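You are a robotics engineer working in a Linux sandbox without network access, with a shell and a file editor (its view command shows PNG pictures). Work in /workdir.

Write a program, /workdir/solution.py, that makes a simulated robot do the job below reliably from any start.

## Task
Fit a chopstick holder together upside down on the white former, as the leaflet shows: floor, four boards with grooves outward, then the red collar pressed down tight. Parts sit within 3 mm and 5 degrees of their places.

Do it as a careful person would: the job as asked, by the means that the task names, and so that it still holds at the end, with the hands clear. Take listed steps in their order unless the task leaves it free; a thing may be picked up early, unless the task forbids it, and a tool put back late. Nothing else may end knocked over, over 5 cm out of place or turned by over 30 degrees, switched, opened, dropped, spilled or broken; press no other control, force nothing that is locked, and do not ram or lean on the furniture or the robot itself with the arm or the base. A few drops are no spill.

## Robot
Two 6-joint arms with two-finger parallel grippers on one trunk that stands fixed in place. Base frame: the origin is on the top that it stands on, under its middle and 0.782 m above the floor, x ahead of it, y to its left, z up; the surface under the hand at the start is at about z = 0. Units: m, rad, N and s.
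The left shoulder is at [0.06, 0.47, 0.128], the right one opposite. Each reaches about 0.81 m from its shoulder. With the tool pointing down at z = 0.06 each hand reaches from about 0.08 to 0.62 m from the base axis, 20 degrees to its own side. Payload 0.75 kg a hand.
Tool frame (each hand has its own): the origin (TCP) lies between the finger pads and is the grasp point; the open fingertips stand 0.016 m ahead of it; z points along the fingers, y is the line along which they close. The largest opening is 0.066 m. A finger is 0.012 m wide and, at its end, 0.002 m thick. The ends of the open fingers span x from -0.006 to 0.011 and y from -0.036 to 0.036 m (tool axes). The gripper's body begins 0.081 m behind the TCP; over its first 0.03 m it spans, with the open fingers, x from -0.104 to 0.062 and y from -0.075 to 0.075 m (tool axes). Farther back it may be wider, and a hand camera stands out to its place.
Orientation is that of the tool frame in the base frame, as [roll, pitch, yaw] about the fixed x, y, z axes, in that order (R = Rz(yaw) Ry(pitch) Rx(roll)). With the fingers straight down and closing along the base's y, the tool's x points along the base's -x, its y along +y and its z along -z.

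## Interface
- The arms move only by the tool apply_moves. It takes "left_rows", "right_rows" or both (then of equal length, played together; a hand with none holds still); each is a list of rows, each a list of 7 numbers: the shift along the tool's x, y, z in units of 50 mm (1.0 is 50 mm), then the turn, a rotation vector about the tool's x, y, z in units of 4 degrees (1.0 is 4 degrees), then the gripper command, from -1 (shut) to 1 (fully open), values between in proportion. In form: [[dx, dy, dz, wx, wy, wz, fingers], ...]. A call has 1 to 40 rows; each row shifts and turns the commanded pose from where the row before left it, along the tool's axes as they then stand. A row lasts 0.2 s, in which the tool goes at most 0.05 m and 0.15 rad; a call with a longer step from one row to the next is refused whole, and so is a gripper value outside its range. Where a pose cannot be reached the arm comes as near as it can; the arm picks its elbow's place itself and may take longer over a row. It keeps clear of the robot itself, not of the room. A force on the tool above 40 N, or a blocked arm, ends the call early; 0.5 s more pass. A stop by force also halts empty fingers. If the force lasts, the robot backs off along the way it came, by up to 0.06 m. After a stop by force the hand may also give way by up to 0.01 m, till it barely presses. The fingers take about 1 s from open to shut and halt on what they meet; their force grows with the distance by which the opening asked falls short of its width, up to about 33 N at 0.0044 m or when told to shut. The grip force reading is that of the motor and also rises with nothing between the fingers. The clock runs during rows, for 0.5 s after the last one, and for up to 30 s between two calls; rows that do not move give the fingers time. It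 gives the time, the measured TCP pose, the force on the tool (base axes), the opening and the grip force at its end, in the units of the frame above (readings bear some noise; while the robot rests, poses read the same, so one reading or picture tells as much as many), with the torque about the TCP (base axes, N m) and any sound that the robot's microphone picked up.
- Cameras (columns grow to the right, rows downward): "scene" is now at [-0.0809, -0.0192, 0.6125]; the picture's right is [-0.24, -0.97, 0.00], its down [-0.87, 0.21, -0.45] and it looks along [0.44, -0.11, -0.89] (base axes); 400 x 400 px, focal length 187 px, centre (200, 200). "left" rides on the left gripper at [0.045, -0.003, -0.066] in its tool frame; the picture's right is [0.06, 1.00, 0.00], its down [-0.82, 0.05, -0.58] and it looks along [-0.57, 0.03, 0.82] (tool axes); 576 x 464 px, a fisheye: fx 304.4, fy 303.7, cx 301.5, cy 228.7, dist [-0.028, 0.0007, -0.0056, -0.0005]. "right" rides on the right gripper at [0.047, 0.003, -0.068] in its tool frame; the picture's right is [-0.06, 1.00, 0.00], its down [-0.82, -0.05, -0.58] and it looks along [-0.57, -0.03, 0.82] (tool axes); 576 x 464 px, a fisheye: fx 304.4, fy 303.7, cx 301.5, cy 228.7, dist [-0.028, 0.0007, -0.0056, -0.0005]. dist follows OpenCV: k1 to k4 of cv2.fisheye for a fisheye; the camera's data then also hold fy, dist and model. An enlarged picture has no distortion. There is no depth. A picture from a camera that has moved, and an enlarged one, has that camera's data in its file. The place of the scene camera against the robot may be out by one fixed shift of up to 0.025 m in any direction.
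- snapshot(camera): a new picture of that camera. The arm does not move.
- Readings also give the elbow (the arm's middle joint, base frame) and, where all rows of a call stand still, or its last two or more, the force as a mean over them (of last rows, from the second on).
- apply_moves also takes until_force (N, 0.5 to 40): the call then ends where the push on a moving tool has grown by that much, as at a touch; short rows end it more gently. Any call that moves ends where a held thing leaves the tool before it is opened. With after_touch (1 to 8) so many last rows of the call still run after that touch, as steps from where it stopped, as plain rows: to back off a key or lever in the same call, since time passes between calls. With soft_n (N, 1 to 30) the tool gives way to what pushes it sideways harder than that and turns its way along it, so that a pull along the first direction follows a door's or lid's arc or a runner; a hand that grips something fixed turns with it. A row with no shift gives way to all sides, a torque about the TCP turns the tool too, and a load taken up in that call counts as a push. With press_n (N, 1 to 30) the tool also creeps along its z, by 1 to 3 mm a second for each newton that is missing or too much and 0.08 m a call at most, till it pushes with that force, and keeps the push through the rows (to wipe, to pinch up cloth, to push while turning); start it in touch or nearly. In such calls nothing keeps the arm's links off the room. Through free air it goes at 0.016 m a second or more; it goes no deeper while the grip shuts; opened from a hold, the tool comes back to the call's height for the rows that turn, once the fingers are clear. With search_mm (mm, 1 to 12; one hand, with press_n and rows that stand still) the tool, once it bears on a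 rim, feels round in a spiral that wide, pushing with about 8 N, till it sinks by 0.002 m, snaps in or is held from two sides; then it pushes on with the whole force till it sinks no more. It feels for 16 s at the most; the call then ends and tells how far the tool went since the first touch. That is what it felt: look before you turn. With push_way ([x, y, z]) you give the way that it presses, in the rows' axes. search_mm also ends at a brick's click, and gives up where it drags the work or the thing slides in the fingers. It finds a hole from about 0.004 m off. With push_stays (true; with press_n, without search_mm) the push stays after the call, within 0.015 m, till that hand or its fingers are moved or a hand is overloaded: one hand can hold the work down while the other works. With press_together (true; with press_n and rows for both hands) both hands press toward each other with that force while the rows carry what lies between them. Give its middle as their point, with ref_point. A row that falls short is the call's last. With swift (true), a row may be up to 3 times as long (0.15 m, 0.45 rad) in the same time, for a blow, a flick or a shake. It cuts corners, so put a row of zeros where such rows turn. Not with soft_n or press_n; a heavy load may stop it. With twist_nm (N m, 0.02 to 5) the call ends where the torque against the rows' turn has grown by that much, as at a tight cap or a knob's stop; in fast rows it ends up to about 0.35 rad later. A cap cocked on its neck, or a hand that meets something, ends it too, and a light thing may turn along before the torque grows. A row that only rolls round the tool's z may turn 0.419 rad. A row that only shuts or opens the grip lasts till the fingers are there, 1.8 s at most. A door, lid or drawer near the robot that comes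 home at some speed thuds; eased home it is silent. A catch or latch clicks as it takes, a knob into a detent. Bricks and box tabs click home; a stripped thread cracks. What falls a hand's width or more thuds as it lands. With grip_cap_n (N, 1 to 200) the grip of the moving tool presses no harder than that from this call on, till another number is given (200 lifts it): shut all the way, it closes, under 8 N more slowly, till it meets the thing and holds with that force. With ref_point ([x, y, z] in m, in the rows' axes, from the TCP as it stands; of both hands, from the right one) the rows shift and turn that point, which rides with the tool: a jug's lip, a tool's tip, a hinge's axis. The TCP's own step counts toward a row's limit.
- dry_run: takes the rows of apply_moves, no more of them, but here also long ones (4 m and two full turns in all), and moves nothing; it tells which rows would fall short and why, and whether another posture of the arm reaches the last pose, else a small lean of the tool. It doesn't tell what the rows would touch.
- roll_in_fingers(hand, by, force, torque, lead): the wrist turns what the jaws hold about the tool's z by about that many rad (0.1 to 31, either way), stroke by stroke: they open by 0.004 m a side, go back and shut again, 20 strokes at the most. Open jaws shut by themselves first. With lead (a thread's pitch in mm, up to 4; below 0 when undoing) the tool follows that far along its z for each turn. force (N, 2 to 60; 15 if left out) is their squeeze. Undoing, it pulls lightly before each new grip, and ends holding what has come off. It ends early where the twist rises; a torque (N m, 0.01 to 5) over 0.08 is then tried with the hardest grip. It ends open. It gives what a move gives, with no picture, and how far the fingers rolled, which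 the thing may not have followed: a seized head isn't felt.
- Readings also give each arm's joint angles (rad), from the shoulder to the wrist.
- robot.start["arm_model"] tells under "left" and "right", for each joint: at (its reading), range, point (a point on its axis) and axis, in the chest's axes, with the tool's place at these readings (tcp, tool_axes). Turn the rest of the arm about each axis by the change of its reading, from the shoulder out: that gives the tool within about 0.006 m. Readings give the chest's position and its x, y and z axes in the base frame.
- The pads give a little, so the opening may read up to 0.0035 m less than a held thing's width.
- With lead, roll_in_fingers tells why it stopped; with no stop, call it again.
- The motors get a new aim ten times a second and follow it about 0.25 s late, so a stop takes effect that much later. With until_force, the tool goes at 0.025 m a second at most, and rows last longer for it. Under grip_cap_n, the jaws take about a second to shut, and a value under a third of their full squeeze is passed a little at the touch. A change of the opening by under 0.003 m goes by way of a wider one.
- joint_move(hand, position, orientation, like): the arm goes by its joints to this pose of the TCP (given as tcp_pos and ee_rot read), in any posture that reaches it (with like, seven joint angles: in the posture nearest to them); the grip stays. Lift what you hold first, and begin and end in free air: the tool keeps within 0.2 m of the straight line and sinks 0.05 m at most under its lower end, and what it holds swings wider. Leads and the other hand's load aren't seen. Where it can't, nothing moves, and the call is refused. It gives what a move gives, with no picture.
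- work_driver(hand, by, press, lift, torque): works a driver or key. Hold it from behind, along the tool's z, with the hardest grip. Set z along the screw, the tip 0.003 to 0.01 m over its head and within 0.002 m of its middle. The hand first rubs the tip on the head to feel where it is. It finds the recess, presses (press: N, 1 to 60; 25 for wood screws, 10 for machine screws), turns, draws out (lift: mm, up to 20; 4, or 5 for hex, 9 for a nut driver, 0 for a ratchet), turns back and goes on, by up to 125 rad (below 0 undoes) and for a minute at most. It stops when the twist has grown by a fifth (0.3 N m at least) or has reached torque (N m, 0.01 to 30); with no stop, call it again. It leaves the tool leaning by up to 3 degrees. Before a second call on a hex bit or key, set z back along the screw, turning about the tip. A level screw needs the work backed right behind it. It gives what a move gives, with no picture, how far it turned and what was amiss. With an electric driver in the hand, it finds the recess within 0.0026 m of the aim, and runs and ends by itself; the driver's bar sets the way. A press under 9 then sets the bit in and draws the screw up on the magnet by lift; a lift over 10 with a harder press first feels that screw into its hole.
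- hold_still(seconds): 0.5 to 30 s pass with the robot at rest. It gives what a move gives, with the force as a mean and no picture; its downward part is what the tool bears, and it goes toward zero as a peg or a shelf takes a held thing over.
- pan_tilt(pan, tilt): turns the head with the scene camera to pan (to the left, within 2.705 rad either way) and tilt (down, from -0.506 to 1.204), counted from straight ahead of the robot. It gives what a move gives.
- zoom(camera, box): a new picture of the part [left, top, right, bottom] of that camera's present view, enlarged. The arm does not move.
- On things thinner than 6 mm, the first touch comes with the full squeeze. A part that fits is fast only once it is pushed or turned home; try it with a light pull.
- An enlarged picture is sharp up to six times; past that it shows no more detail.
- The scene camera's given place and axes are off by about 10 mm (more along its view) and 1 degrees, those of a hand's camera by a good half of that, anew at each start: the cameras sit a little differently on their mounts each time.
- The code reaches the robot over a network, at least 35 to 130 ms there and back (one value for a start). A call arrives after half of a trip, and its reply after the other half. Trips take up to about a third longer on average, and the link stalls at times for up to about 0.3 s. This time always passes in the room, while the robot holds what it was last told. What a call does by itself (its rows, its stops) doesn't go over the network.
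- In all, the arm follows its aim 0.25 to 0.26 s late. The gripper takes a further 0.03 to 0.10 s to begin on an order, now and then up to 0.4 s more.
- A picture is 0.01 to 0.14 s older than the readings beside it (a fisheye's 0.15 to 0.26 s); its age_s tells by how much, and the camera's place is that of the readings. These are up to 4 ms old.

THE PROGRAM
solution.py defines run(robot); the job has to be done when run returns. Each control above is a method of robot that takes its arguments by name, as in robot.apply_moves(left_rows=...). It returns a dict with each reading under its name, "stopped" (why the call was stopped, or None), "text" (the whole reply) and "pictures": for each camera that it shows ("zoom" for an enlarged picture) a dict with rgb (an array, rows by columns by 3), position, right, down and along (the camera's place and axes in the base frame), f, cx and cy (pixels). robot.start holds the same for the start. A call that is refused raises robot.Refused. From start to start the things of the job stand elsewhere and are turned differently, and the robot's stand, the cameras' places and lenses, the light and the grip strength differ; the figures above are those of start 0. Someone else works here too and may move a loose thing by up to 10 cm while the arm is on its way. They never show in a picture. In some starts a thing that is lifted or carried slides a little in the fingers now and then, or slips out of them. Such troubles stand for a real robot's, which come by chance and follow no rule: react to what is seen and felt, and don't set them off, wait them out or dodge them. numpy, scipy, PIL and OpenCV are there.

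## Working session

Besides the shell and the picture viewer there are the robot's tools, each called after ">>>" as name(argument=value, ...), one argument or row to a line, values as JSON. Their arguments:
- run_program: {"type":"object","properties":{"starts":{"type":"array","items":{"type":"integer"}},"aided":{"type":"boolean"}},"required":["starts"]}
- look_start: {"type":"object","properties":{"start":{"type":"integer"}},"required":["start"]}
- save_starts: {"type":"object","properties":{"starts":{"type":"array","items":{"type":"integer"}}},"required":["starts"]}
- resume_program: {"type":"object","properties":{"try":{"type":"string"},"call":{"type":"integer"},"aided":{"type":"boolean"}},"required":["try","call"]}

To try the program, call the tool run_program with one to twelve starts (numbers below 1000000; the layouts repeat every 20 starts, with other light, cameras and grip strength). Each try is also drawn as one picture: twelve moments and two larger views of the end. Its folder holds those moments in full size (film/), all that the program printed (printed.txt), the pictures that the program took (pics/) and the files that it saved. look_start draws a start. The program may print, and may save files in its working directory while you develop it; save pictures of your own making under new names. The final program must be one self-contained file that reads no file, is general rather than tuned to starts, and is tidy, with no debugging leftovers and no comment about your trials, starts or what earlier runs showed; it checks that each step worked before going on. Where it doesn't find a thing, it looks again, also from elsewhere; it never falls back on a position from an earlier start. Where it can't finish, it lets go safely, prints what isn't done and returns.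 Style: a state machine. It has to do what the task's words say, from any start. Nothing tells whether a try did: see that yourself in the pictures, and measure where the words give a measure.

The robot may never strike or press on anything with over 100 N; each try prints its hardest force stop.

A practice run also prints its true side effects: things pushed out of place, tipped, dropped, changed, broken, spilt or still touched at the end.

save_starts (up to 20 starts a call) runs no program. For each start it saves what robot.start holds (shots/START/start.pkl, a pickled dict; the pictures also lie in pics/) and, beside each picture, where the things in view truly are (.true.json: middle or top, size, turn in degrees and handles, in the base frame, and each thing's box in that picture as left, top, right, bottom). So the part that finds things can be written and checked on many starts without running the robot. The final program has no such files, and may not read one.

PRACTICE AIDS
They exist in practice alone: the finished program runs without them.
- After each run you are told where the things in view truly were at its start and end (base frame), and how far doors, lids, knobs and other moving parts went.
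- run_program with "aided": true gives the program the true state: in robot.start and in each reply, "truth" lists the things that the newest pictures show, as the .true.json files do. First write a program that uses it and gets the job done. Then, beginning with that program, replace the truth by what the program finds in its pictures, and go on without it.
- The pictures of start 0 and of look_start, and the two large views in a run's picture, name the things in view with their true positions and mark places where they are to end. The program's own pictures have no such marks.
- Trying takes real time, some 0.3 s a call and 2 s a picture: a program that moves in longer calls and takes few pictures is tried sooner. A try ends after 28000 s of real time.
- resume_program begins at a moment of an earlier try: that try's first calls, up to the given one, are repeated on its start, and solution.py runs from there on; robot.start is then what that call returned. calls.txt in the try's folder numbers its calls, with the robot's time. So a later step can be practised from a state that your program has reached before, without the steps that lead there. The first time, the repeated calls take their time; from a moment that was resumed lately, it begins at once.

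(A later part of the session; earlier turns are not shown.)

>>> run_program(
  starts=[504,510,511,513,514,515,518,519,501,503,507,516],
)

```text
start 504: the program ran to its end; ended at 630 s after 407 calls; force stops 0; side effects: none; picture: runs/034_start504/film.png
truly, at the start (base frame, m): narrow side board middle [0.255, 0.092, 0.068], turned -85.0 degrees; narrow side board middle [0.429, -0.315, 0.068], turned -90.0 degrees; wide side board middle [0.414, 0.107, 0.068], turned -85.0 degrees; wide side board middle [0.335, 0.099, 0.068], turned -85.0 degrees; floor piece middle [0.289, 0.0, 0.028], turned -85.0 degrees; clamping collar middle [0.221, -0.328, 0.018], turned 0.0 degrees; gluing former middle [0.325, -0.15, 0.06], turned -90.0 degrees; rough wooden holder middle [0.285, 0.27, 0.032], turned -160.0 degrees; rough wooden holder middle [0.37, 0.29, 0.032], turned -162.0 degrees; parts board middle [0.334, 0.054, 0.014], turned -85.0 degrees; rough wooden holder middle [0.455, 0.315, 0.032], turned -157.0 degrees; holder leaflet middle [0.621, -0.084, 0.133], turned -87.0 degrees; parts board middle [0.345, -0.35, 0.014], turned -90.0 degrees; rough wooden holder middle [0.58, 0.25, 0.059], turned -62.0 degrees; rough wooden holder middle [0.35, 0.44, 0.032], turned -110.0 degrees; rough wooden holder middle [0.525, -0.381, 0.059], turned -82.0 degrees
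truly, at the end (base frame, m): narrow side board middle [0.325, -0.121, 0.073], turned -180.0 degrees; narrow side board middle [0.325, -0.179, 0.073], turned 0.0 degrees; wide side board middle [0.354, -0.15, 0.073], turned 90.0 degrees; wide side board middle [0.296, -0.15, 0.073], turned -90.0 degrees; floor piece middle [0.325, -0.15, 0.116], turned -90.0 degrees; clamping collar middle [0.325, -0.15, 0.071], turned -90.0 degrees; rough wooden holder middle [0.35, 0.44, 0.032], turned -110.0 degrees; grinder switch middle [0.448, -0.596, 0.068], slid to -0.0 (shut 0.0, open 0.012); rough wooden holder middle [0.285, 0.27, 0.032], turned -160.0 degrees; speed dial middle [0.339, -0.618, 0.025], turned to 90.0 degrees (shut 0.0, open 180.0); rough wooden holder middle [0.37, 0.29, 0.032], turned -162.0 degrees; angle grinder middle [0.414, -0.587, 0.034], turned -4.0 degrees; hand brush middle [0.32, 0.63, 0.039], turned -82.0 degrees; parts board middle [0.345, -0.35, 0.014], turned -90.0 degrees; rough wooden holder middle [0.455, 0.315, 0.032], turned -157.0 degrees; mounted sanding disc middle [0.535, -0.522, 0.05], turned -4.0 degrees
truly, parts that move: grinder switch slides from 0 (shut) to 12 (open) mm: -0 at the start, -0 to -0 on the way, -0 at the end; sanding pad turns from 0 (shut) to 360 (open) degrees: -0 at the start, -0 to -0 on the way, -0 at the end; speed dial turns from 0 (shut) to 180 (open) degrees: 90 at the start, 90 to 90 on the way, 90 at the end
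The holder is fitted together.

start 510: the program ran to its end; ended at 639 s after 437 calls; force stops 0; side effects: none; picture: runs/034_start510/film.png
truly, at the start (base frame, m): narrow side board middle [0.241, 0.103, 0.068], turned -88.0 degrees; narrow side board middle [0.426, -0.333, 0.068], turned -94.0 degrees; wide side board middle [0.401, 0.109, 0.068], turned -88.0 degrees; wide side board middle [0.321, 0.106, 0.068], turned -88.0 degrees; floor piece middle [0.27, 0.009, 0.028], turned -88.0 degrees; clamping collar middle [0.285, -0.34, 0.018], turned 82.0 degrees; rough wooden holder middle [0.285, 0.27, 0.032], turned -160.0 degrees; rough wooden holder middle [0.37, 0.29, 0.032], turned -162.0 degrees; gluing former middle [0.325, -0.15, 0.06], turned -90.0 degrees; parts board middle [0.318, 0.061, 0.014], turned -88.0 degrees; rough wooden holder middle [0.455, 0.315, 0.032], turned -157.0 degrees; rough wooden holder middle [0.58, 0.25, 0.059], turned -62.0 degrees; rough wooden holder middle [0.35, 0.44, 0.032], turned -110.0 degrees; holder leaflet middle [0.599, -0.035, 0.133], turned -93.0 degrees; parts board middle [0.339, -0.361, 0.014], turned -94.0 degrees; wood chip middle [0.596, 0.379, 0.003], turned -12.0 degrees
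truly, at the end (base frame, m): narrow side board middle [0.325, -0.121, 0.073], turned 180.0 degrees; narrow side board middle [0.325, -0.179, 0.073], turned 0.0 degrees; wide side board middle [0.354, -0.15, 0.073], turned 90.0 degrees; wide side board middle [0.296, -0.15, 0.073], turned -90.0 degrees; floor piece middle [0.325, -0.15, 0.116], turned -90.0 degrees; clamping collar middle [0.325, -0.15, 0.071], turned 90.0 degrees; rough wooden holder middle [0.35, 0.44, 0.032], turned -110.0 degrees; grinder switch middle [0.448, -0.596, 0.068], slid to -0.0 (shut 0.0, open 0.012); rough wooden holder middle [0.285, 0.27, 0.032], turned -160.0 degrees; speed dial middle [0.339, -0.618, 0.025], turned to 90.0 degrees (shut 0.0, open 180.0); rough wooden holder middle [0.37, 0.29, 0.032], turned -162.0 degrees; angle grinder middle [0.414, -0.587, 0.034], turned -4.0 degrees; hand brush middle [0.32, 0.63, 0.039], turned -82.0 degrees; parts board middle [0.339, -0.361, 0.014], turned -94.0 degrees; rough wooden holder middle [0.455, 0.315, 0.032], turned -157.0 degrees; mounted sanding disc middle [0.535, -0.522, 0.05], turned -4.0 degrees
truly, parts that move: grinder switch slides from 0 (shut) to 12 (open) mm: -0 at the start, -0 to -0 on the way, -0 at the end; sanding pad turns from 0 (shut) to 360 (open) degrees: -0 at the start, -0 to -0 on the way, -0 at the end; speed dial turns from 0 (shut) to 180 (open) degrees: 90 at the start, 90 to 90 on the way, 90 at the end
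The holder is fitted together.

start 511: the program ran to its end; ended at 632 s after 408 calls; force stops 0; side effects: none; picture: runs/034_start511/film.png
truly, at the start (base frame, m): narrow side board middle [0.265, 0.116, 0.068], turned -88.0 degrees; narrow side board middle [0.4, -0.321, 0.068], turned -86.0 degrees; wide side board middle [0.425, 0.122, 0.068], turned -88.0 degrees; wide side board middle [0.345, 0.119, 0.068], turned -88.0 degrees; floor piece middle [0.295, 0.022, 0.028], turned -88.0 degrees; clamping collar middle [0.315, -0.34, 0.018], turned 95.0 degrees; gluing former middle [0.325, -0.15, 0.06], turned -90.0 degrees; rough wooden holder middle [0.285, 0.27, 0.032], turned -160.0 degrees; rough wooden holder middle [0.37, 0.29, 0.032], turned -162.0 degrees; parts board middle [0.343, 0.074, 0.014], turned -88.0 degrees; rough wooden holder middle [0.455, 0.315, 0.032], turned -157.0 degrees; holder leaflet middle [0.601, -0.11, 0.133], turned -90.0 degrees; parts board middle [0.319, -0.362, 0.014], turned -86.0 degrees; rough wooden holder middle [0.58, 0.25, 0.059], turned -62.0 degrees; rough wooden holder middle [0.35, 0.44, 0.032], turned -110.0 degrees; rough wooden holder middle [0.525, -0.381, 0.059], turned -82.0 degrees
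truly, at the end (base frame, m): narrow side board middle [0.325, -0.121, 0.073], turned 180.0 degrees; narrow side board middle [0.325, -0.179, 0.073], turned 0.0 degrees; wide side board middle [0.354, -0.15, 0.073], turned 90.0 degrees; wide side board middle [0.296, -0.15, 0.073], turned -90.0 degrees; floor piece middle [0.325, -0.15, 0.116], turned -90.0 degrees; clamping collar middle [0.325, -0.15, 0.071], turned 90.0 degrees; rough wooden holder middle [0.35, 0.44, 0.032], turned -110.0 degrees; grinder switch middle [0.448, -0.596, 0.068], slid to -0.0 (shut 0.0, open 0.012); rough wooden holder middle [0.285, 0.27, 0.032], turned -160.0 degrees; speed dial middle [0.339, -0.618, 0.025], turned to 90.0 degrees (shut 0.0, open 180.0); rough wooden holder middle [0.37, 0.29, 0.032], turned -162.0 degrees; angle grinder middle [0.414, -0.587, 0.034], turned -4.0 degrees; hand brush middle [0.32, 0.63, 0.039], turned -82.0 degrees; parts board middle [0.319, -0.362, 0.014], turned -86.0 degrees; rough wooden holder middle [0.455, 0.315, 0.032], turned -157.0 degrees; mounted sanding disc middle [0.535, -0.522, 0.05], turned -4.0 degrees
truly, parts that move: sanding pad turns from 0 (shut) to 360 (open) degrees: -0 at the start, -0 to -0 on the way, -0 at the end; grinder switch slides from 0 (shut) to 12 (open) mm: -0 at the start, -0 to -0 on the way, -0 at the end; speed dial turns from 0 (shut) to 180 (open) degrees: 90 at the start, 90 to 90 on the way, 90 at the end
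The holder is fitted together.

start 513: the program ran to its end; ended at 729 s after 463 calls; force stops 0; side effects: none; picture: runs/034_start513/film.png
truly, at the start (base frame, m): narrow side board middle [0.285, 0.118, 0.068], turned -95.0 degrees; narrow side board middle [0.432, -0.316, 0.068], turned -92.0 degrees; wide side board middle [0.444, 0.103, 0.068], turned -95.0 degrees; wide side board middle [0.364, 0.111, 0.068], turned -95.0 degrees; floor piece middle [0.301, 0.021, 0.028], turned -95.0 degrees; clamping collar middle [0.274, -0.418, 0.018], turned -17.0 degrees; rough wooden holder middle [0.37, 0.29, 0.032], turned -162.0 degrees; rough wooden holder middle [0.285, 0.27, 0.032], turned -160.0 degrees; gluing former middle [0.325, -0.15, 0.06], turned -90.0 degrees; rough wooden holder middle [0.455, 0.315, 0.032], turned -157.0 degrees; parts board middle [0.355, 0.067, 0.014], turned -95.0 degrees; rough wooden holder middle [0.58, 0.25, 0.059], turned -62.0 degrees; rough wooden holder middle [0.35, 0.44, 0.032], turned -110.0 degrees; holder leaflet middle [0.612, -0.097, 0.133], turned -89.0 degrees; parts board middle [0.346, -0.347, 0.014], turned -92.0 degrees; wood chip middle [0.54, 0.394, 0.004], turned 108.0 degrees
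truly, at the end (base frame, m): narrow side board middle [0.325, -0.121, 0.073], turned -180.0 degrees; narrow side board middle [0.325, -0.179, 0.073], turned 0.0 degrees; wide side board middle [0.354, -0.15, 0.073], turned 90.0 degrees; wide side board middle [0.296, -0.15, 0.073], turned -90.0 degrees; floor piece middle [0.325, -0.15, 0.116], turned -90.0 degrees; clamping collar middle [0.325, -0.15, 0.071], turned 90.0 degrees; rough wooden holder middle [0.35, 0.44, 0.032], turned -110.0 degrees; grinder switch middle [0.448, -0.596, 0.068], slid to -0.0 (shut 0.0, open 0.012); rough wooden holder middle [0.285, 0.27, 0.032], turned -160.0 degrees; speed dial middle [0.339, -0.618, 0.025], turned to 90.0 degrees (shut 0.0, open 180.0); rough wooden holder middle [0.37, 0.29, 0.032], turned -162.0 degrees; angle grinder middle [0.414, -0.587, 0.034], turned -4.0 degrees; hand brush middle [0.32, 0.63, 0.039], turned -82.0 degrees; parts board middle [0.346, -0.347, 0.014], turned -92.0 degrees; rough wooden holder middle [0.455, 0.315, 0.032], turned -157.0 degrees; mounted sanding disc middle [0.535, -0.522, 0.05], turned -4.0 degrees
truly, parts that move: grinder switch slides from 0 (shut) to 12 (open) mm: -0 at the start, -0 to -0 on the way, -0 at the end; sanding pad turns from 0 (shut) to 360 (open) degrees: -0 at the start, -0 to -0 on the way, -0 at the end; speed dial turns from 0 (shut) to 180 (open) degrees: 90 at the start, 90 to 90 on the way, 90 at the end
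The holder is fitted together.

start 514: the program ran to its end; ended at 647 s after 452 calls; force stops 0; side effects: none; picture: runs/034_start514/film.png
truly, at the start (base frame, m): narrow side board middle [0.252, 0.145, 0.068], turned -91.0 degrees; narrow side board middle [0.383, -0.263, 0.068], turned -90.0 degrees; wide side board middle [0.412, 0.142, 0.068], turned -91.0 degrees; wide side board middle [0.332, 0.144, 0.068], turned -91.0 degrees; floor piece middle [0.276, 0.05, 0.028], turned -91.0 degrees; clamping collar middle [0.175, -0.264, 0.018], turned -83.0 degrees; gluing former middle [0.275, -0.1, 0.06], turned -90.0 degrees; rough wooden holder middle [0.32, 0.34, 0.032], turned -162.0 degrees; rough wooden holder middle [0.235, 0.32, 0.032], turned -160.0 degrees; rough wooden holder middle [0.405, 0.365, 0.032], turned -157.0 degrees; rough wooden holder middle [0.53, 0.3, 0.059], turned -62.0 degrees; holder leaflet middle [0.57, -0.015, 0.133], turned -92.0 degrees; parts board middle [0.327, 0.099, 0.014], turned -91.0 degrees; rough wooden holder middle [0.3, 0.49, 0.032], turned -110.0 degrees; parts board middle [0.299, -0.298, 0.014], turned -90.0 degrees; wood chip middle [0.49, 0.444, 0.004], turned 108.0 degrees
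truly, at the end (base frame, m): narrow side board middle [0.275, -0.071, 0.073], turned 180.0 degrees; narrow side board middle [0.275, -0.129, 0.073], turned 0.0 degrees; wide side board middle [0.304, -0.1, 0.073], turned 90.0 degrees; wide side board middle [0.246, -0.1, 0.073], turned -90.0 degrees; floor piece middle [0.275, -0.1, 0.116], turned -90.0 degrees; clamping collar middle [0.275, -0.1, 0.071], turned -90.0 degrees; grinder switch middle [0.398, -0.546, 0.068], slid to -0.0 (shut 0.0, open 0.012); rough wooden holder middle [0.32, 0.34, 0.032], turned -162.0 degrees; speed dial middle [0.289, -0.568, 0.025], turned to 90.0 degrees (shut 0.0, open 180.0); rough wooden holder middle [0.235, 0.32, 0.032], turned -160.0 degrees; angle grinder middle [0.364, -0.537, 0.034], turned -4.0 degrees; rough wooden holder middle [0.3, 0.49, 0.032], turned -110.0 degrees; rough wooden holder middle [0.405, 0.365, 0.032], turned -157.0 degrees; sanding pad middle [0.485, -0.483, 0.049], turned to -0.0 degrees (shut 0.0, open 360.0); mounted sanding disc middle [0.485, -0.472, 0.05], turned -4.0 degrees; hand brush middle [0.27, 0.68, 0.039], turned -82.0 degrees
truly, parts that move: grinder switch slides from 0 (shut) to 12 (open) mm: -0 at the start, -0 to -0 on the way, -0 at the end; sanding pad turns from 0 (shut) to 360 (open) degrees: -0 at the start, -0 to -0 on the way, -0 at the end; speed dial turns from 0 (shut) to 180 (open) degrees: 90 at the start, 90 to 90 on the way, 90 at the end
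The holder is fitted together.

start 515: the program ran to its end; ended at 784 s after 526 calls; force stops 0; side effects: none; picture: runs/034_start515/film.png
truly, at the start (base frame, m): narrow side board middle [0.258, 0.145, 0.068], turned -89.0 degrees; narrow side board middle [0.372, -0.289, 0.068], turned -88.0 degrees; wide side board middle [0.418, 0.147, 0.068], turned -89.0 degrees; wide side board middle [0.338, 0.146, 0.068], turned -89.0 degrees; floor piece middle [0.284, 0.05, 0.028], turned -89.0 degrees; clamping collar middle [0.217, -0.362, 0.018], turned 78.0 degrees; gluing former middle [0.325, -0.1, 0.06], turned -90.0 degrees; rough wooden holder middle [0.285, 0.32, 0.032], turned -160.0 degrees; rough wooden holder middle [0.37, 0.34, 0.032], turned -162.0 degrees; parts board middle [0.334, 0.101, 0.014], turned -89.0 degrees; rough wooden holder middle [0.455, 0.365, 0.032], turned -157.0 degrees; holder leaflet middle [0.616, -0.056, 0.133], turned -94.0 degrees; rough wooden holder middle [0.35, 0.49, 0.032], turned -110.0 degrees; rough wooden holder middle [0.58, 0.3, 0.059], turned -62.0 degrees; parts board middle [0.289, -0.328, 0.014], turned -88.0 degrees; rough wooden holder middle [0.525, -0.331, 0.059], turned -82.0 degrees
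truly, at the end (base frame, m): narrow side board middle [0.325, -0.071, 0.073], turned 180.0 degrees; narrow side board middle [0.325, -0.129, 0.073], turned 0.0 degrees; wide side board middle [0.354, -0.1, 0.073], turned 90.0 degrees; wide side board middle [0.296, -0.1, 0.073], turned -90.0 degrees; floor piece middle [0.325, -0.1, 0.116], turned -90.0 degrees; clamping collar middle [0.325, -0.1, 0.071], turned 90.0 degrees; rough wooden holder middle [0.285, 0.32, 0.032], turned -160.0 degrees; grinder switch middle [0.448, -0.546, 0.068], slid to -0.0 (shut 0.0, open 0.012); speed dial middle [0.339, -0.568, 0.025], turned to 90.0 degrees (shut 0.0, open 180.0); rough wooden holder middle [0.35, 0.49, 0.032], turned -110.0 degrees; rough wooden holder middle [0.37, 0.34, 0.032], turned -162.0 degrees; angle grinder middle [0.414, -0.537, 0.034], turned -4.0 degrees; rough wooden holder middle [0.455, 0.365, 0.032], turned -157.0 degrees; parts board middle [0.289, -0.328, 0.014], turned -88.0 degrees; sanding pad middle [0.535, -0.483, 0.049], turned to -0.0 degrees (shut 0.0, open 360.0); mounted sanding disc middle [0.535, -0.472, 0.05], turned -4.0 degrees
truly, parts that move: grinder switch slides from 0 (shut) to 12 (open) mm: -0 at the start, -0 to -0 on the way, -0 at the end; sanding pad turns from 0 (shut) to 360 (open) degrees: -0 at the start, -0 to -0 on the way, -0 at the end; speed dial turns from 0 (shut) to 180 (open) degrees: 90 at the start, 90 to 90 on the way, 90 at the end
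Trouble in PICK: stopped in row 7 (right hand): the held thing left the tool; the commanded pose is now the measured one
Trouble in PICK: the part is not where it was
The holder is fitted together.

start 518: the program ran to its end; ended at 635 s after 416 calls; force stops 0; side effects: none; picture: runs/034_start518/film.png
truly, at the start (base frame, m): narrow side board middle [0.234, 0.161, 0.068], turned -93.0 degrees; narrow side board middle [0.357, -0.299, 0.068], turned -98.0 degrees; wide side board middle [0.394, 0.153, 0.068], turned -93.0 degrees; wide side board middle [0.314, 0.157, 0.068], turned -93.0 degrees; floor piece middle [0.254, 0.065, 0.028], turned -93.0 degrees; clamping collar middle [0.165, -0.304, 0.018], turned 28.0 degrees; gluing former middle [0.275, -0.1, 0.06], turned -90.0 degrees; rough wooden holder middle [0.32, 0.34, 0.032], turned -162.0 degrees; rough wooden holder middle [0.235, 0.32, 0.032], turned -160.0 degrees; rough wooden holder middle [0.405, 0.365, 0.032], turned -157.0 degrees; holder leaflet middle [0.565, -0.035, 0.133], turned -89.0 degrees; parts board middle [0.307, 0.112, 0.014], turned -93.0 degrees; rough wooden holder middle [0.53, 0.3, 0.059], turned -62.0 degrees; rough wooden holder middle [0.3, 0.49, 0.032], turned -110.0 degrees; rough wooden holder middle [0.475, -0.331, 0.059], turned -82.0 degrees; parts board middle [0.269, -0.321, 0.014], turned -98.0 degrees
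truly, at the end (base frame, m): narrow side board middle [0.275, -0.071, 0.073], turned 180.0 degrees; narrow side board middle [0.275, -0.129, 0.073], turned 0.0 degrees; wide side board middle [0.304, -0.1, 0.073], turned 90.0 degrees; wide side board middle [0.246, -0.1, 0.073], turned -90.0 degrees; floor piece middle [0.275, -0.1, 0.116], turned -90.0 degrees; clamping collar middle [0.275, -0.1, 0.071], turned -90.0 degrees; grinder switch middle [0.398, -0.546, 0.068], slid to -0.0 (shut 0.0, open 0.012); rough wooden holder middle [0.32, 0.34, 0.032], turned -162.0 degrees; angle grinder middle [0.364, -0.537, 0.034], turned -4.0 degrees; rough wooden holder middle [0.235, 0.32, 0.032], turned -160.0 degrees; rough wooden holder middle [0.3, 0.49, 0.032], turned -110.0 degrees; speed dial middle [0.289, -0.568, 0.025], turned to 90.0 degrees (shut 0.0, open 180.0); rough wooden holder middle [0.405, 0.365, 0.032], turned -157.0 degrees; sanding pad middle [0.485, -0.482, 0.049], turned to -0.0 degrees (shut 0.0, open 360.0); mounted sanding disc middle [0.485, -0.472, 0.05], turned -4.0 degrees; rough wooden holder middle [0.475, -0.331, 0.059], turned -82.0 degrees
truly, parts that move: grinder switch slides from 0 (shut) to 12 (open) mm: -0 at the start, -0 to -0 on the way, -0 at the end; sanding pad turns from 0 (shut) to 360 (open) degrees: -0 at the start, -0 to -0 on the way, -0 at the end; speed dial turns from 0 (shut) to 180 (open) degrees: 90 at the start, 90 to 90 on the way, 90 at the end
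The holder is fitted together.

start 519: the program ran to its end; ended at 699 s after 447 calls; force stops 0; side effects: none; picture: runs/034_start519/film.png
truly, at the start (base frame, m): narrow side board middle [0.304, 0.053, 0.068], turned -93.0 degrees; narrow side board middle [0.426, -0.359, 0.068], turned -87.0 degrees; wide side board middle [0.464, 0.043, 0.068], turned -93.0 degrees; wide side board middle [0.384, 0.048, 0.068], turned -93.0 degrees; floor piece middle [0.324, -0.044, 0.028], turned -93.0 degrees; clamping collar middle [0.264, -0.466, 0.018], turned -124.0 degrees; gluing former middle [0.325, -0.2, 0.06], turned -90.0 degrees; parts board middle [0.377, 0.003, 0.014], turned -93.0 degrees; rough wooden holder middle [0.285, 0.22, 0.032], turned -160.0 degrees; rough wooden holder middle [0.37, 0.24, 0.032], turned -162.0 degrees; holder leaflet middle [0.624, -0.148, 0.133], turned -92.0 degrees; parts board middle [0.343, -0.398, 0.014], turned -87.0 degrees; rough wooden holder middle [0.455, 0.265, 0.032], turned -157.0 degrees; rough wooden holder middle [0.525, -0.431, 0.059], turned -82.0 degrees; rough wooden holder middle [0.58, 0.2, 0.059], turned -62.0 degrees; rough wooden holder middle [0.35, 0.39, 0.032], turned -110.0 degrees
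truly, at the end (base frame, m): narrow side board middle [0.325, -0.171, 0.073], turned 180.0 degrees; narrow side board middle [0.325, -0.229, 0.073], turned 0.0 degrees; wide side board middle [0.354, -0.2, 0.073], turned 90.0 degrees; wide side board middle [0.296, -0.2, 0.073], turned -90.0 degrees; floor piece middle [0.325, -0.2, 0.116], turned -90.0 degrees; clamping collar middle [0.325, -0.2, 0.071], turned 90.0 degrees; rough wooden holder middle [0.35, 0.39, 0.032], turned -110.0 degrees; hand brush middle [0.32, 0.58, 0.039], turned -82.0 degrees; parts board middle [0.343, -0.398, 0.014], turned -87.0 degrees; grinder switch middle [0.448, -0.646, 0.068], slid to -0.0 (shut 0.0, open 0.012); speed dial middle [0.339, -0.668, 0.025], turned to 90.0 degrees (shut 0.0, open 180.0); rough wooden holder middle [0.285, 0.22, 0.032], turned -160.0 degrees; rough wooden holder middle [0.37, 0.24, 0.032], turned -162.0 degrees; angle grinder middle [0.414, -0.637, 0.034], turned -4.0 degrees; rough wooden holder middle [0.525, -0.431, 0.059], turned -82.0 degrees; mounted sanding disc middle [0.535, -0.572, 0.05], turned -4.0 degrees
truly, parts that move: grinder switch slides from 0 (shut) to 12 (open) mm: -0 at the start, -0 to -0 on the way, -0 at the end; sanding pad turns from 0 (shut) to 360 (open) degrees: -0 at the start, -0 to -0 on the way, -0 at the end; speed dial turns from 0 (shut) to 180 (open) degrees: 90 at the start, 90 to 90 on the way, 90 at the end
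The holder is fitted together.

start 501: the program ran to its end; ended at 657 s after 441 calls; force stops 0; side effects: none; picture: runs/034_start501/film.png
truly, at the start (base frame, m): narrow side board middle [0.257, 0.096, 0.068], turned -89.0 degrees; narrow side board middle [0.357, -0.314, 0.068], turned -86.0 degrees; wide side board middle [0.417, 0.098, 0.068], turned -89.0 degrees; wide side board middle [0.337, 0.097, 0.068], turned -89.0 degrees; floor piece middle [0.284, 0.001, 0.028], turned -89.0 degrees; clamping collar middle [0.26, -0.42, 0.018], turned -93.0 degrees; rough wooden holder middle [0.285, 0.27, 0.032], turned -160.0 degrees; gluing former middle [0.325, -0.15, 0.06], turned -90.0 degrees; rough wooden holder middle [0.37, 0.29, 0.032], turned -162.0 degrees; parts board middle [0.333, 0.052, 0.014], turned -89.0 degrees; rough wooden holder middle [0.455, 0.315, 0.032], turned -157.0 degrees; holder leaflet middle [0.594, -0.076, 0.133], turned -86.0 degrees; rough wooden holder middle [0.35, 0.44, 0.032], turned -110.0 degrees; rough wooden holder middle [0.58, 0.25, 0.059], turned -62.0 degrees; parts board middle [0.276, -0.355, 0.014], turned -86.0 degrees; wood chip middle [0.54, 0.394, 0.004], turned 108.0 degrees
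truly, at the end (base frame, m): narrow side board middle [0.325, -0.121, 0.073], turned 180.0 degrees; narrow side board middle [0.325, -0.179, 0.073], turned 0.0 degrees; wide side board middle [0.354, -0.15, 0.073], turned 90.0 degrees; wide side board middle [0.296, -0.15, 0.073], turned -90.0 degrees; floor piece middle [0.325, -0.15, 0.116], turned -90.0 degrees; clamping collar middle [0.325, -0.15, 0.071], turned -90.0 degrees; rough wooden holder middle [0.35, 0.44, 0.032], turned -110.0 degrees; rough wooden holder middle [0.285, 0.27, 0.032], turned -160.0 degrees; grinder switch middle [0.448, -0.596, 0.068], slid to -0.0 (shut 0.0, open 0.012); speed dial middle [0.339, -0.618, 0.025], turned to 90.0 degrees (shut 0.0, open 180.0); rough wooden holder middle [0.37, 0.29, 0.032], turned -162.0 degrees; angle grinder middle [0.414, -0.587, 0.034], turned -4.0 degrees; hand brush middle [0.32, 0.63, 0.039], turned -82.0 degrees; parts board middle [0.276, -0.355, 0.014], turned -86.0 degrees; rough wooden holder middle [0.455, 0.315, 0.032], turned -157.0 degrees; mounted sanding disc middle [0.535, -0.522, 0.05], turned -4.0 degrees
truly, parts that move: grinder switch slides from 0 (shut) to 12 (open) mm: -0 at the start, -0 to -0 on the way, -0 at the end; sanding pad turns from 0 (shut) to 360 (open) degrees: -0 at the start, -0 to -0 on the way, -0 at the end; speed dial turns from 0 (shut) to 180 (open) degrees: 90 at the start, 90 to 90 on the way, 90 at the end
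The holder is fitted together.

start 503: the program ran to its end; ended at 750 s after 456 calls; force stops 0; side effects: none; picture: runs/034_start503/film.png
truly, at the start (base frame, m): narrow side board middle [0.213, 0.185, 0.068], turned -86.0 degrees; narrow side board middle [0.379, -0.232, 0.068], turned -83.0 degrees; wide side board middle [0.372, 0.197, 0.068], turned -86.0 degrees; wide side board middle [0.293, 0.191, 0.068], turned -86.0 degrees; floor piece middle [0.245, 0.092, 0.028], turned -86.0 degrees; clamping collar middle [0.253, -0.363, 0.018], turned 172.0 degrees; grinder switch middle [0.448, -0.496, 0.068], slid to -0.0 (shut 0.0, open 0.012); angle grinder middle [0.414, -0.487, 0.034], turned -4.0 degrees; speed dial middle [0.339, -0.518, 0.025], turned to 90.0 degrees (shut 0.0, open 180.0); sanding pad middle [0.535, -0.432, 0.049], turned to -0.0 degrees (shut 0.0, open 360.0); mounted sanding disc middle [0.535, -0.422, 0.05], turned -4.0 degrees; rough wooden holder middle [0.37, 0.39, 0.032], turned -162.0 degrees; rough wooden holder middle [0.455, 0.415, 0.032], turned -157.0 degrees; rough wooden holder middle [0.525, -0.281, 0.059], turned -82.0 degrees; rough wooden holder middle [0.35, 0.54, 0.032], turned -110.0 degrees; rough wooden holder middle [0.285, 0.37, 0.032], turned -160.0 degrees
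truly, at the end (base frame, m): narrow side board middle [0.325, -0.021, 0.073], turned 180.0 degrees; narrow side board middle [0.325, -0.079, 0.073], turned 0.0 degrees; wide side board middle [0.354, -0.05, 0.073], turned 90.0 degrees; wide side board middle [0.296, -0.05, 0.073], turned -90.0 degrees; floor piece middle [0.325, -0.05, 0.116], turned -90.0 degrees; clamping collar middle [0.325, -0.05, 0.071], turned -90.0 degrees; rough wooden holder middle [0.285, 0.37, 0.032], turned -160.0 degrees; speed dial middle [0.339, -0.518, 0.025], turned to 90.0 degrees (shut 0.0, open 180.0); grinder switch middle [0.448, -0.496, 0.068], slid to -0.0 (shut 0.0, open 0.012); rough wooden holder middle [0.37, 0.39, 0.032], turned -162.0 degrees; angle grinder middle [0.414, -0.487, 0.034], turned -4.0 degrees; rough wooden holder middle [0.35, 0.54, 0.032], turned -110.0 degrees; rough wooden holder middle [0.455, 0.415, 0.032], turned -157.0 degrees; sanding pad middle [0.535, -0.432, 0.049], turned to -0.0 degrees (shut 0.0, open 360.0); mounted sanding disc middle [0.535, -0.422, 0.05], turned -4.0 degrees; parts board middle [0.299, -0.277, 0.014], turned -83.0 degrees
truly, parts that move: grinder switch slides from 0 (shut) to 12 (open) mm: -0 at the start, -0 to -0 on the way, -0 at the end; speed dial turns from 0 (shut) to 180 (open) degrees: 90 at the start, 90 to 90 on the way, 90 at the end; sanding pad turns from 0 (shut) to 360 (open) degrees: -0 at the start, -0 to -0 on the way, -0 at the end
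The holder is fitted together.

start 507: the program ran to its end; ended at 911 s after 584 calls; force stops 0; side effects: none; picture: runs/034_start507/film.png
truly, at the start (base frame, m): narrow side board middle [0.239, 0.216, 0.068], turned -95.0 degrees; narrow side board middle [0.381, -0.238, 0.068], turned -79.0 degrees; wide side board middle [0.399, 0.201, 0.068], turned -95.0 degrees; wide side board middle [0.319, 0.209, 0.068], turned -95.0 degrees; floor piece middle [0.256, 0.119, 0.028], turned -95.0 degrees; clamping collar middle [0.234, -0.321, 0.018], turned -141.0 degrees; grinder switch middle [0.448, -0.496, 0.068], slid to -0.0 (shut 0.0, open 0.012); angle grinder middle [0.414, -0.487, 0.034], turned -4.0 degrees; speed dial middle [0.339, -0.518, 0.025], turned to 90.0 degrees (shut 0.0, open 180.0); sanding pad middle [0.535, -0.432, 0.049], turned to -0.0 degrees (shut 0.0, open 360.0); mounted sanding disc middle [0.535, -0.422, 0.05], turned -4.0 degrees; rough wooden holder middle [0.285, 0.37, 0.032], turned -160.0 degrees; rough wooden holder middle [0.37, 0.39, 0.032], turned -162.0 degrees; rough wooden holder middle [0.525, -0.281, 0.059], turned -82.0 degrees; parts board middle [0.305, -0.289, 0.014], turned -79.0 degrees; rough wooden holder middle [0.455, 0.415, 0.032], turned -157.0 degrees
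truly, at the end (base frame, m): narrow side board middle [0.325, -0.021, 0.073], turned -180.0 degrees; narrow side board middle [0.325, -0.079, 0.073], turned 0.0 degrees; wide side board middle [0.354, -0.05, 0.073], turned 90.0 degrees; wide side board middle [0.296, -0.05, 0.073], turned -90.0 degrees; floor piece middle [0.325, -0.05, 0.116], turned -90.0 degrees; clamping collar middle [0.325, -0.05, 0.071], turned -90.0 degrees; rough wooden holder middle [0.285, 0.37, 0.032], turned -160.0 degrees; grinder switch middle [0.448, -0.496, 0.068], slid to -0.0 (shut 0.0, open 0.012); speed dial middle [0.339, -0.518, 0.025], turned to 90.0 degrees (shut 0.0, open 180.0); rough wooden holder middle [0.37, 0.39, 0.032], turned -162.0 degrees; angle grinder middle [0.414, -0.487, 0.034], turned -4.0 degrees; rough wooden holder middle [0.35, 0.54, 0.032], turned -110.0 degrees; rough wooden holder middle [0.455, 0.415, 0.032], turned -157.0 degrees; sanding pad middle [0.535, -0.432, 0.049], turned to -0.0 degrees (shut 0.0, open 360.0); mounted sanding disc middle [0.535, -0.422, 0.05], turned -4.0 degrees; parts board middle [0.305, -0.289, 0.014], turned -79.0 degrees
truly, parts that move: grinder switch slides from 0 (shut) to 12 (open) mm: -0 at the start, -0 to -0 on the way, -0 at the end; speed dial turns from 0 (shut) to 180 (open) degrees: 90 at the start, 90 to 90 on the way, 90 at the end; sanding pad turns from 0 (shut) to 360 (open) degrees: -0 at the start, -0 to -0 on the way, -0 at the end
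Trouble in PICK: the part is not where it was
Trouble in PICK: the fingers did not shut on the part
The holder is fitted together.

start 516: the program ran to its end; ended at 660 s after 455 calls; force stops 0; side effects: none; picture: runs/034_start516/film.png
truly, at the start (base frame, m): narrow side board middle [0.243, 0.083, 0.068], turned -88.0 degrees; narrow side board middle [0.42, -0.333, 0.068], turned -90.0 degrees; wide side board middle [0.402, 0.088, 0.068], turned -88.0 degrees; wide side board middle [0.323, 0.085, 0.068], turned -88.0 degrees; floor piece middle [0.271, -0.012, 0.028], turned -88.0 degrees; clamping collar middle [0.22, -0.373, 0.018], turned 108.0 degrees; gluing former middle [0.325, -0.15, 0.06], turned -90.0 degrees; parts board middle [0.319, 0.04, 0.014], turned -88.0 degrees; rough wooden holder middle [0.285, 0.27, 0.032], turned -160.0 degrees; rough wooden holder middle [0.37, 0.29, 0.032], turned -162.0 degrees; holder leaflet middle [0.6, -0.107, 0.133], turned -86.0 degrees; rough wooden holder middle [0.455, 0.315, 0.032], turned -157.0 degrees; rough wooden holder middle [0.58, 0.25, 0.059], turned -62.0 degrees; parts board middle [0.335, -0.368, 0.014], turned -90.0 degrees; rough wooden holder middle [0.35, 0.44, 0.032], turned -110.0 degrees; rough wooden holder middle [0.525, -0.381, 0.059], turned -82.0 degrees
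truly, at the end (base frame, m): narrow side board middle [0.325, -0.121, 0.073], turned 180.0 degrees; narrow side board middle [0.325, -0.179, 0.073], turned 0.0 degrees; wide side board middle [0.354, -0.15, 0.073], turned 90.0 degrees; wide side board middle [0.296, -0.15, 0.073], turned -90.0 degrees; floor piece middle [0.325, -0.15, 0.116], turned -90.0 degrees; clamping collar middle [0.325, -0.15, 0.071], turned 90.0 degrees; rough wooden holder middle [0.35, 0.44, 0.032], turned -110.0 degrees; grinder switch middle [0.448, -0.596, 0.068], slid to -0.0 (shut 0.0, open 0.012); rough wooden holder middle [0.285, 0.27, 0.032], turned -160.0 degrees; speed dial middle [0.339, -0.618, 0.025], turned to 90.0 degrees (shut 0.0, open 180.0); rough wooden holder middle [0.37, 0.29, 0.032], turned -162.0 degrees; angle grinder middle [0.414, -0.587, 0.034], turned -4.0 degrees; hand brush middle [0.32, 0.63, 0.039], turned -82.0 degrees; parts board middle [0.335, -0.368, 0.014], turned -90.0 degrees; rough wooden holder middle [0.455, 0.315, 0.032], turned -157.0 degrees; mounted sanding disc middle [0.535, -0.522, 0.05], turned -4.0 degrees
truly, parts that move: grinder switch slides from 0 (shut) to 12 (open) mm: -0 at the start, -0 to -0 on the way, -0 at the end; sanding pad turns from 0 (shut) to 360 (open) degrees: -0 at the start, -0 to -0 on the way, -0 at the end; speed dial turns from 0 (shut) to 180 (open) degrees: 90 at the start, 90 to 90 on the way, 90 at the end
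The holder is fitted together.
```

View /workdir/runs/034_start507/film.png

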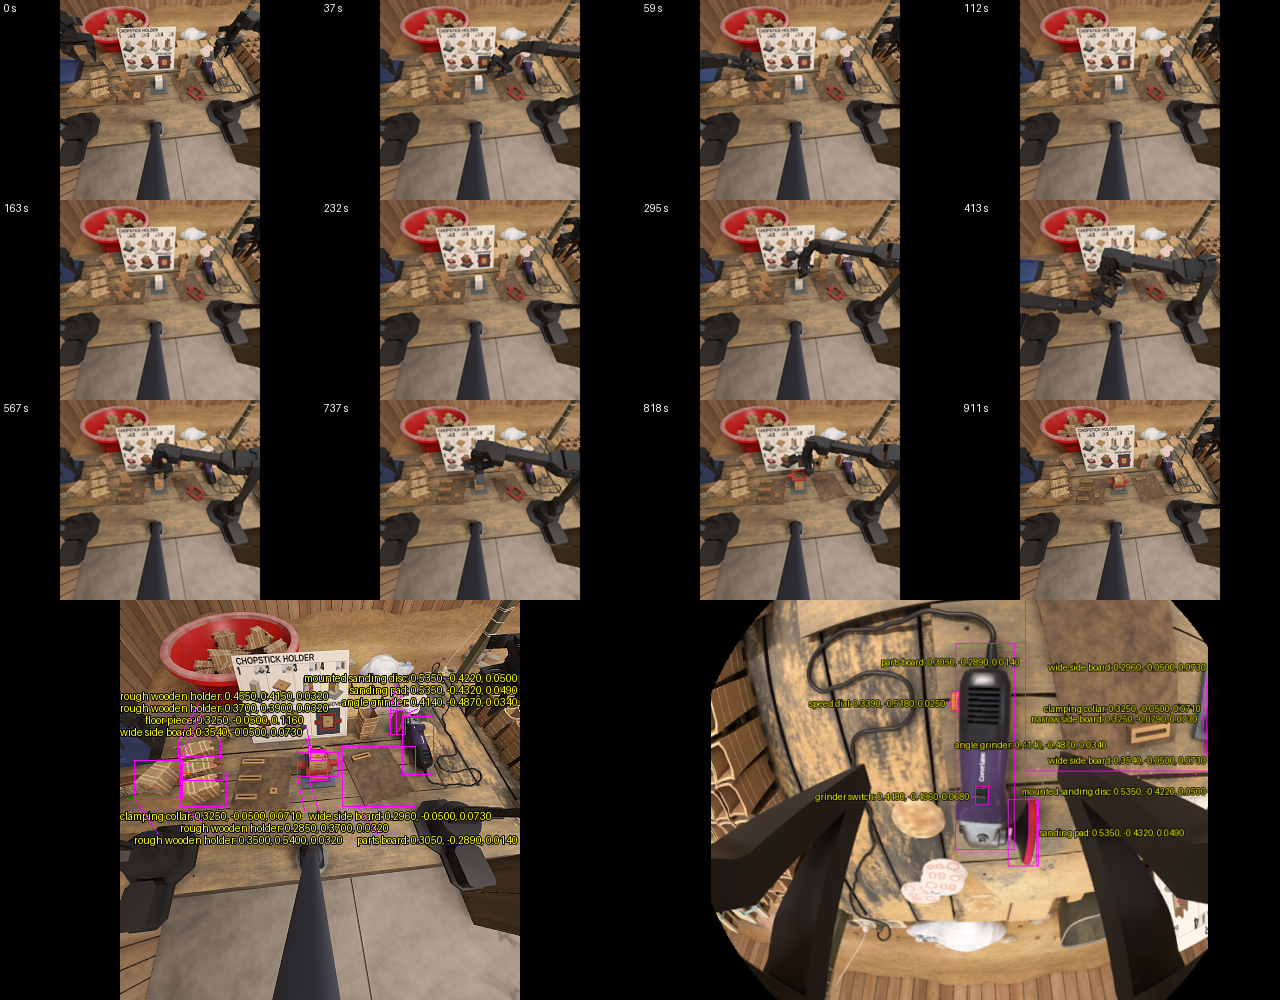

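```bash
cd /workdir && ls runs/034_start507 && cat runs/034_start507/printed.txt | cut -c1-300 && ls runs/034_start507/pics | wc -l && head -5 runs/034_start507/calls.txt | cut -c1-300; cat dev/show.py
```

```text
calls.txt
film
film.png
pics
printed.txt
solution.py
Trouble in PICK: the part is not where it was
Trouble in PICK: the fingers did not shut on the part
The holder is fitted together.
378
1 0.8 s joint_move
2 2.7 s apply_moves
3 3.5 s joint_move
4 5.5 s apply_moves
5 5.7 s zoom
"""show.py RUN idx-expr cols size : pictures with fitted (green) and expected (red) edges"""
import sys; sys.path.insert(0,'/workdir/dev')
from lib import *
log=load(sys.argv[1]); idx=list(eval(sys.argv[2])); ims=[]; labs=[]
for i in idx:
    e=log[i]; v=view_of(e); im=cv2.resize(v.rgb,None,fx=2,fy=2,interpolation=cv2.INTER_CUBIC); lab=f"{i%len(log)} {e['cam']} {e['tag']}"
    bestf={}
    for f in e['fits']:
        if f['shape']!='fingers' and f['support']>=bestf.get(f['shape'],f)['support']: bestf[f['shape']]=f
    for f in bestf.values():
        v.pose=f['pose']; v.masked=np.unpackbits(f['mask'])[:v.masked.size].reshape(v.masked.shape)
        oth=[(globals()[n],T) for n,T in f['others'] if n!='fingers']
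        if len(sys.argv)<=5: draw(v,globals()[f['shape']],f['in_camera'],oth,im,col=(0,255,255) if f['shape']=='FORMER' else (0,255,0),most=120)
        lab+=' %.2f'%f['support']
    ims.append(im); labs.append(lab)
mont(ims,int(sys.argv[3]),int(sys.argv[4]),labels=labs)
```

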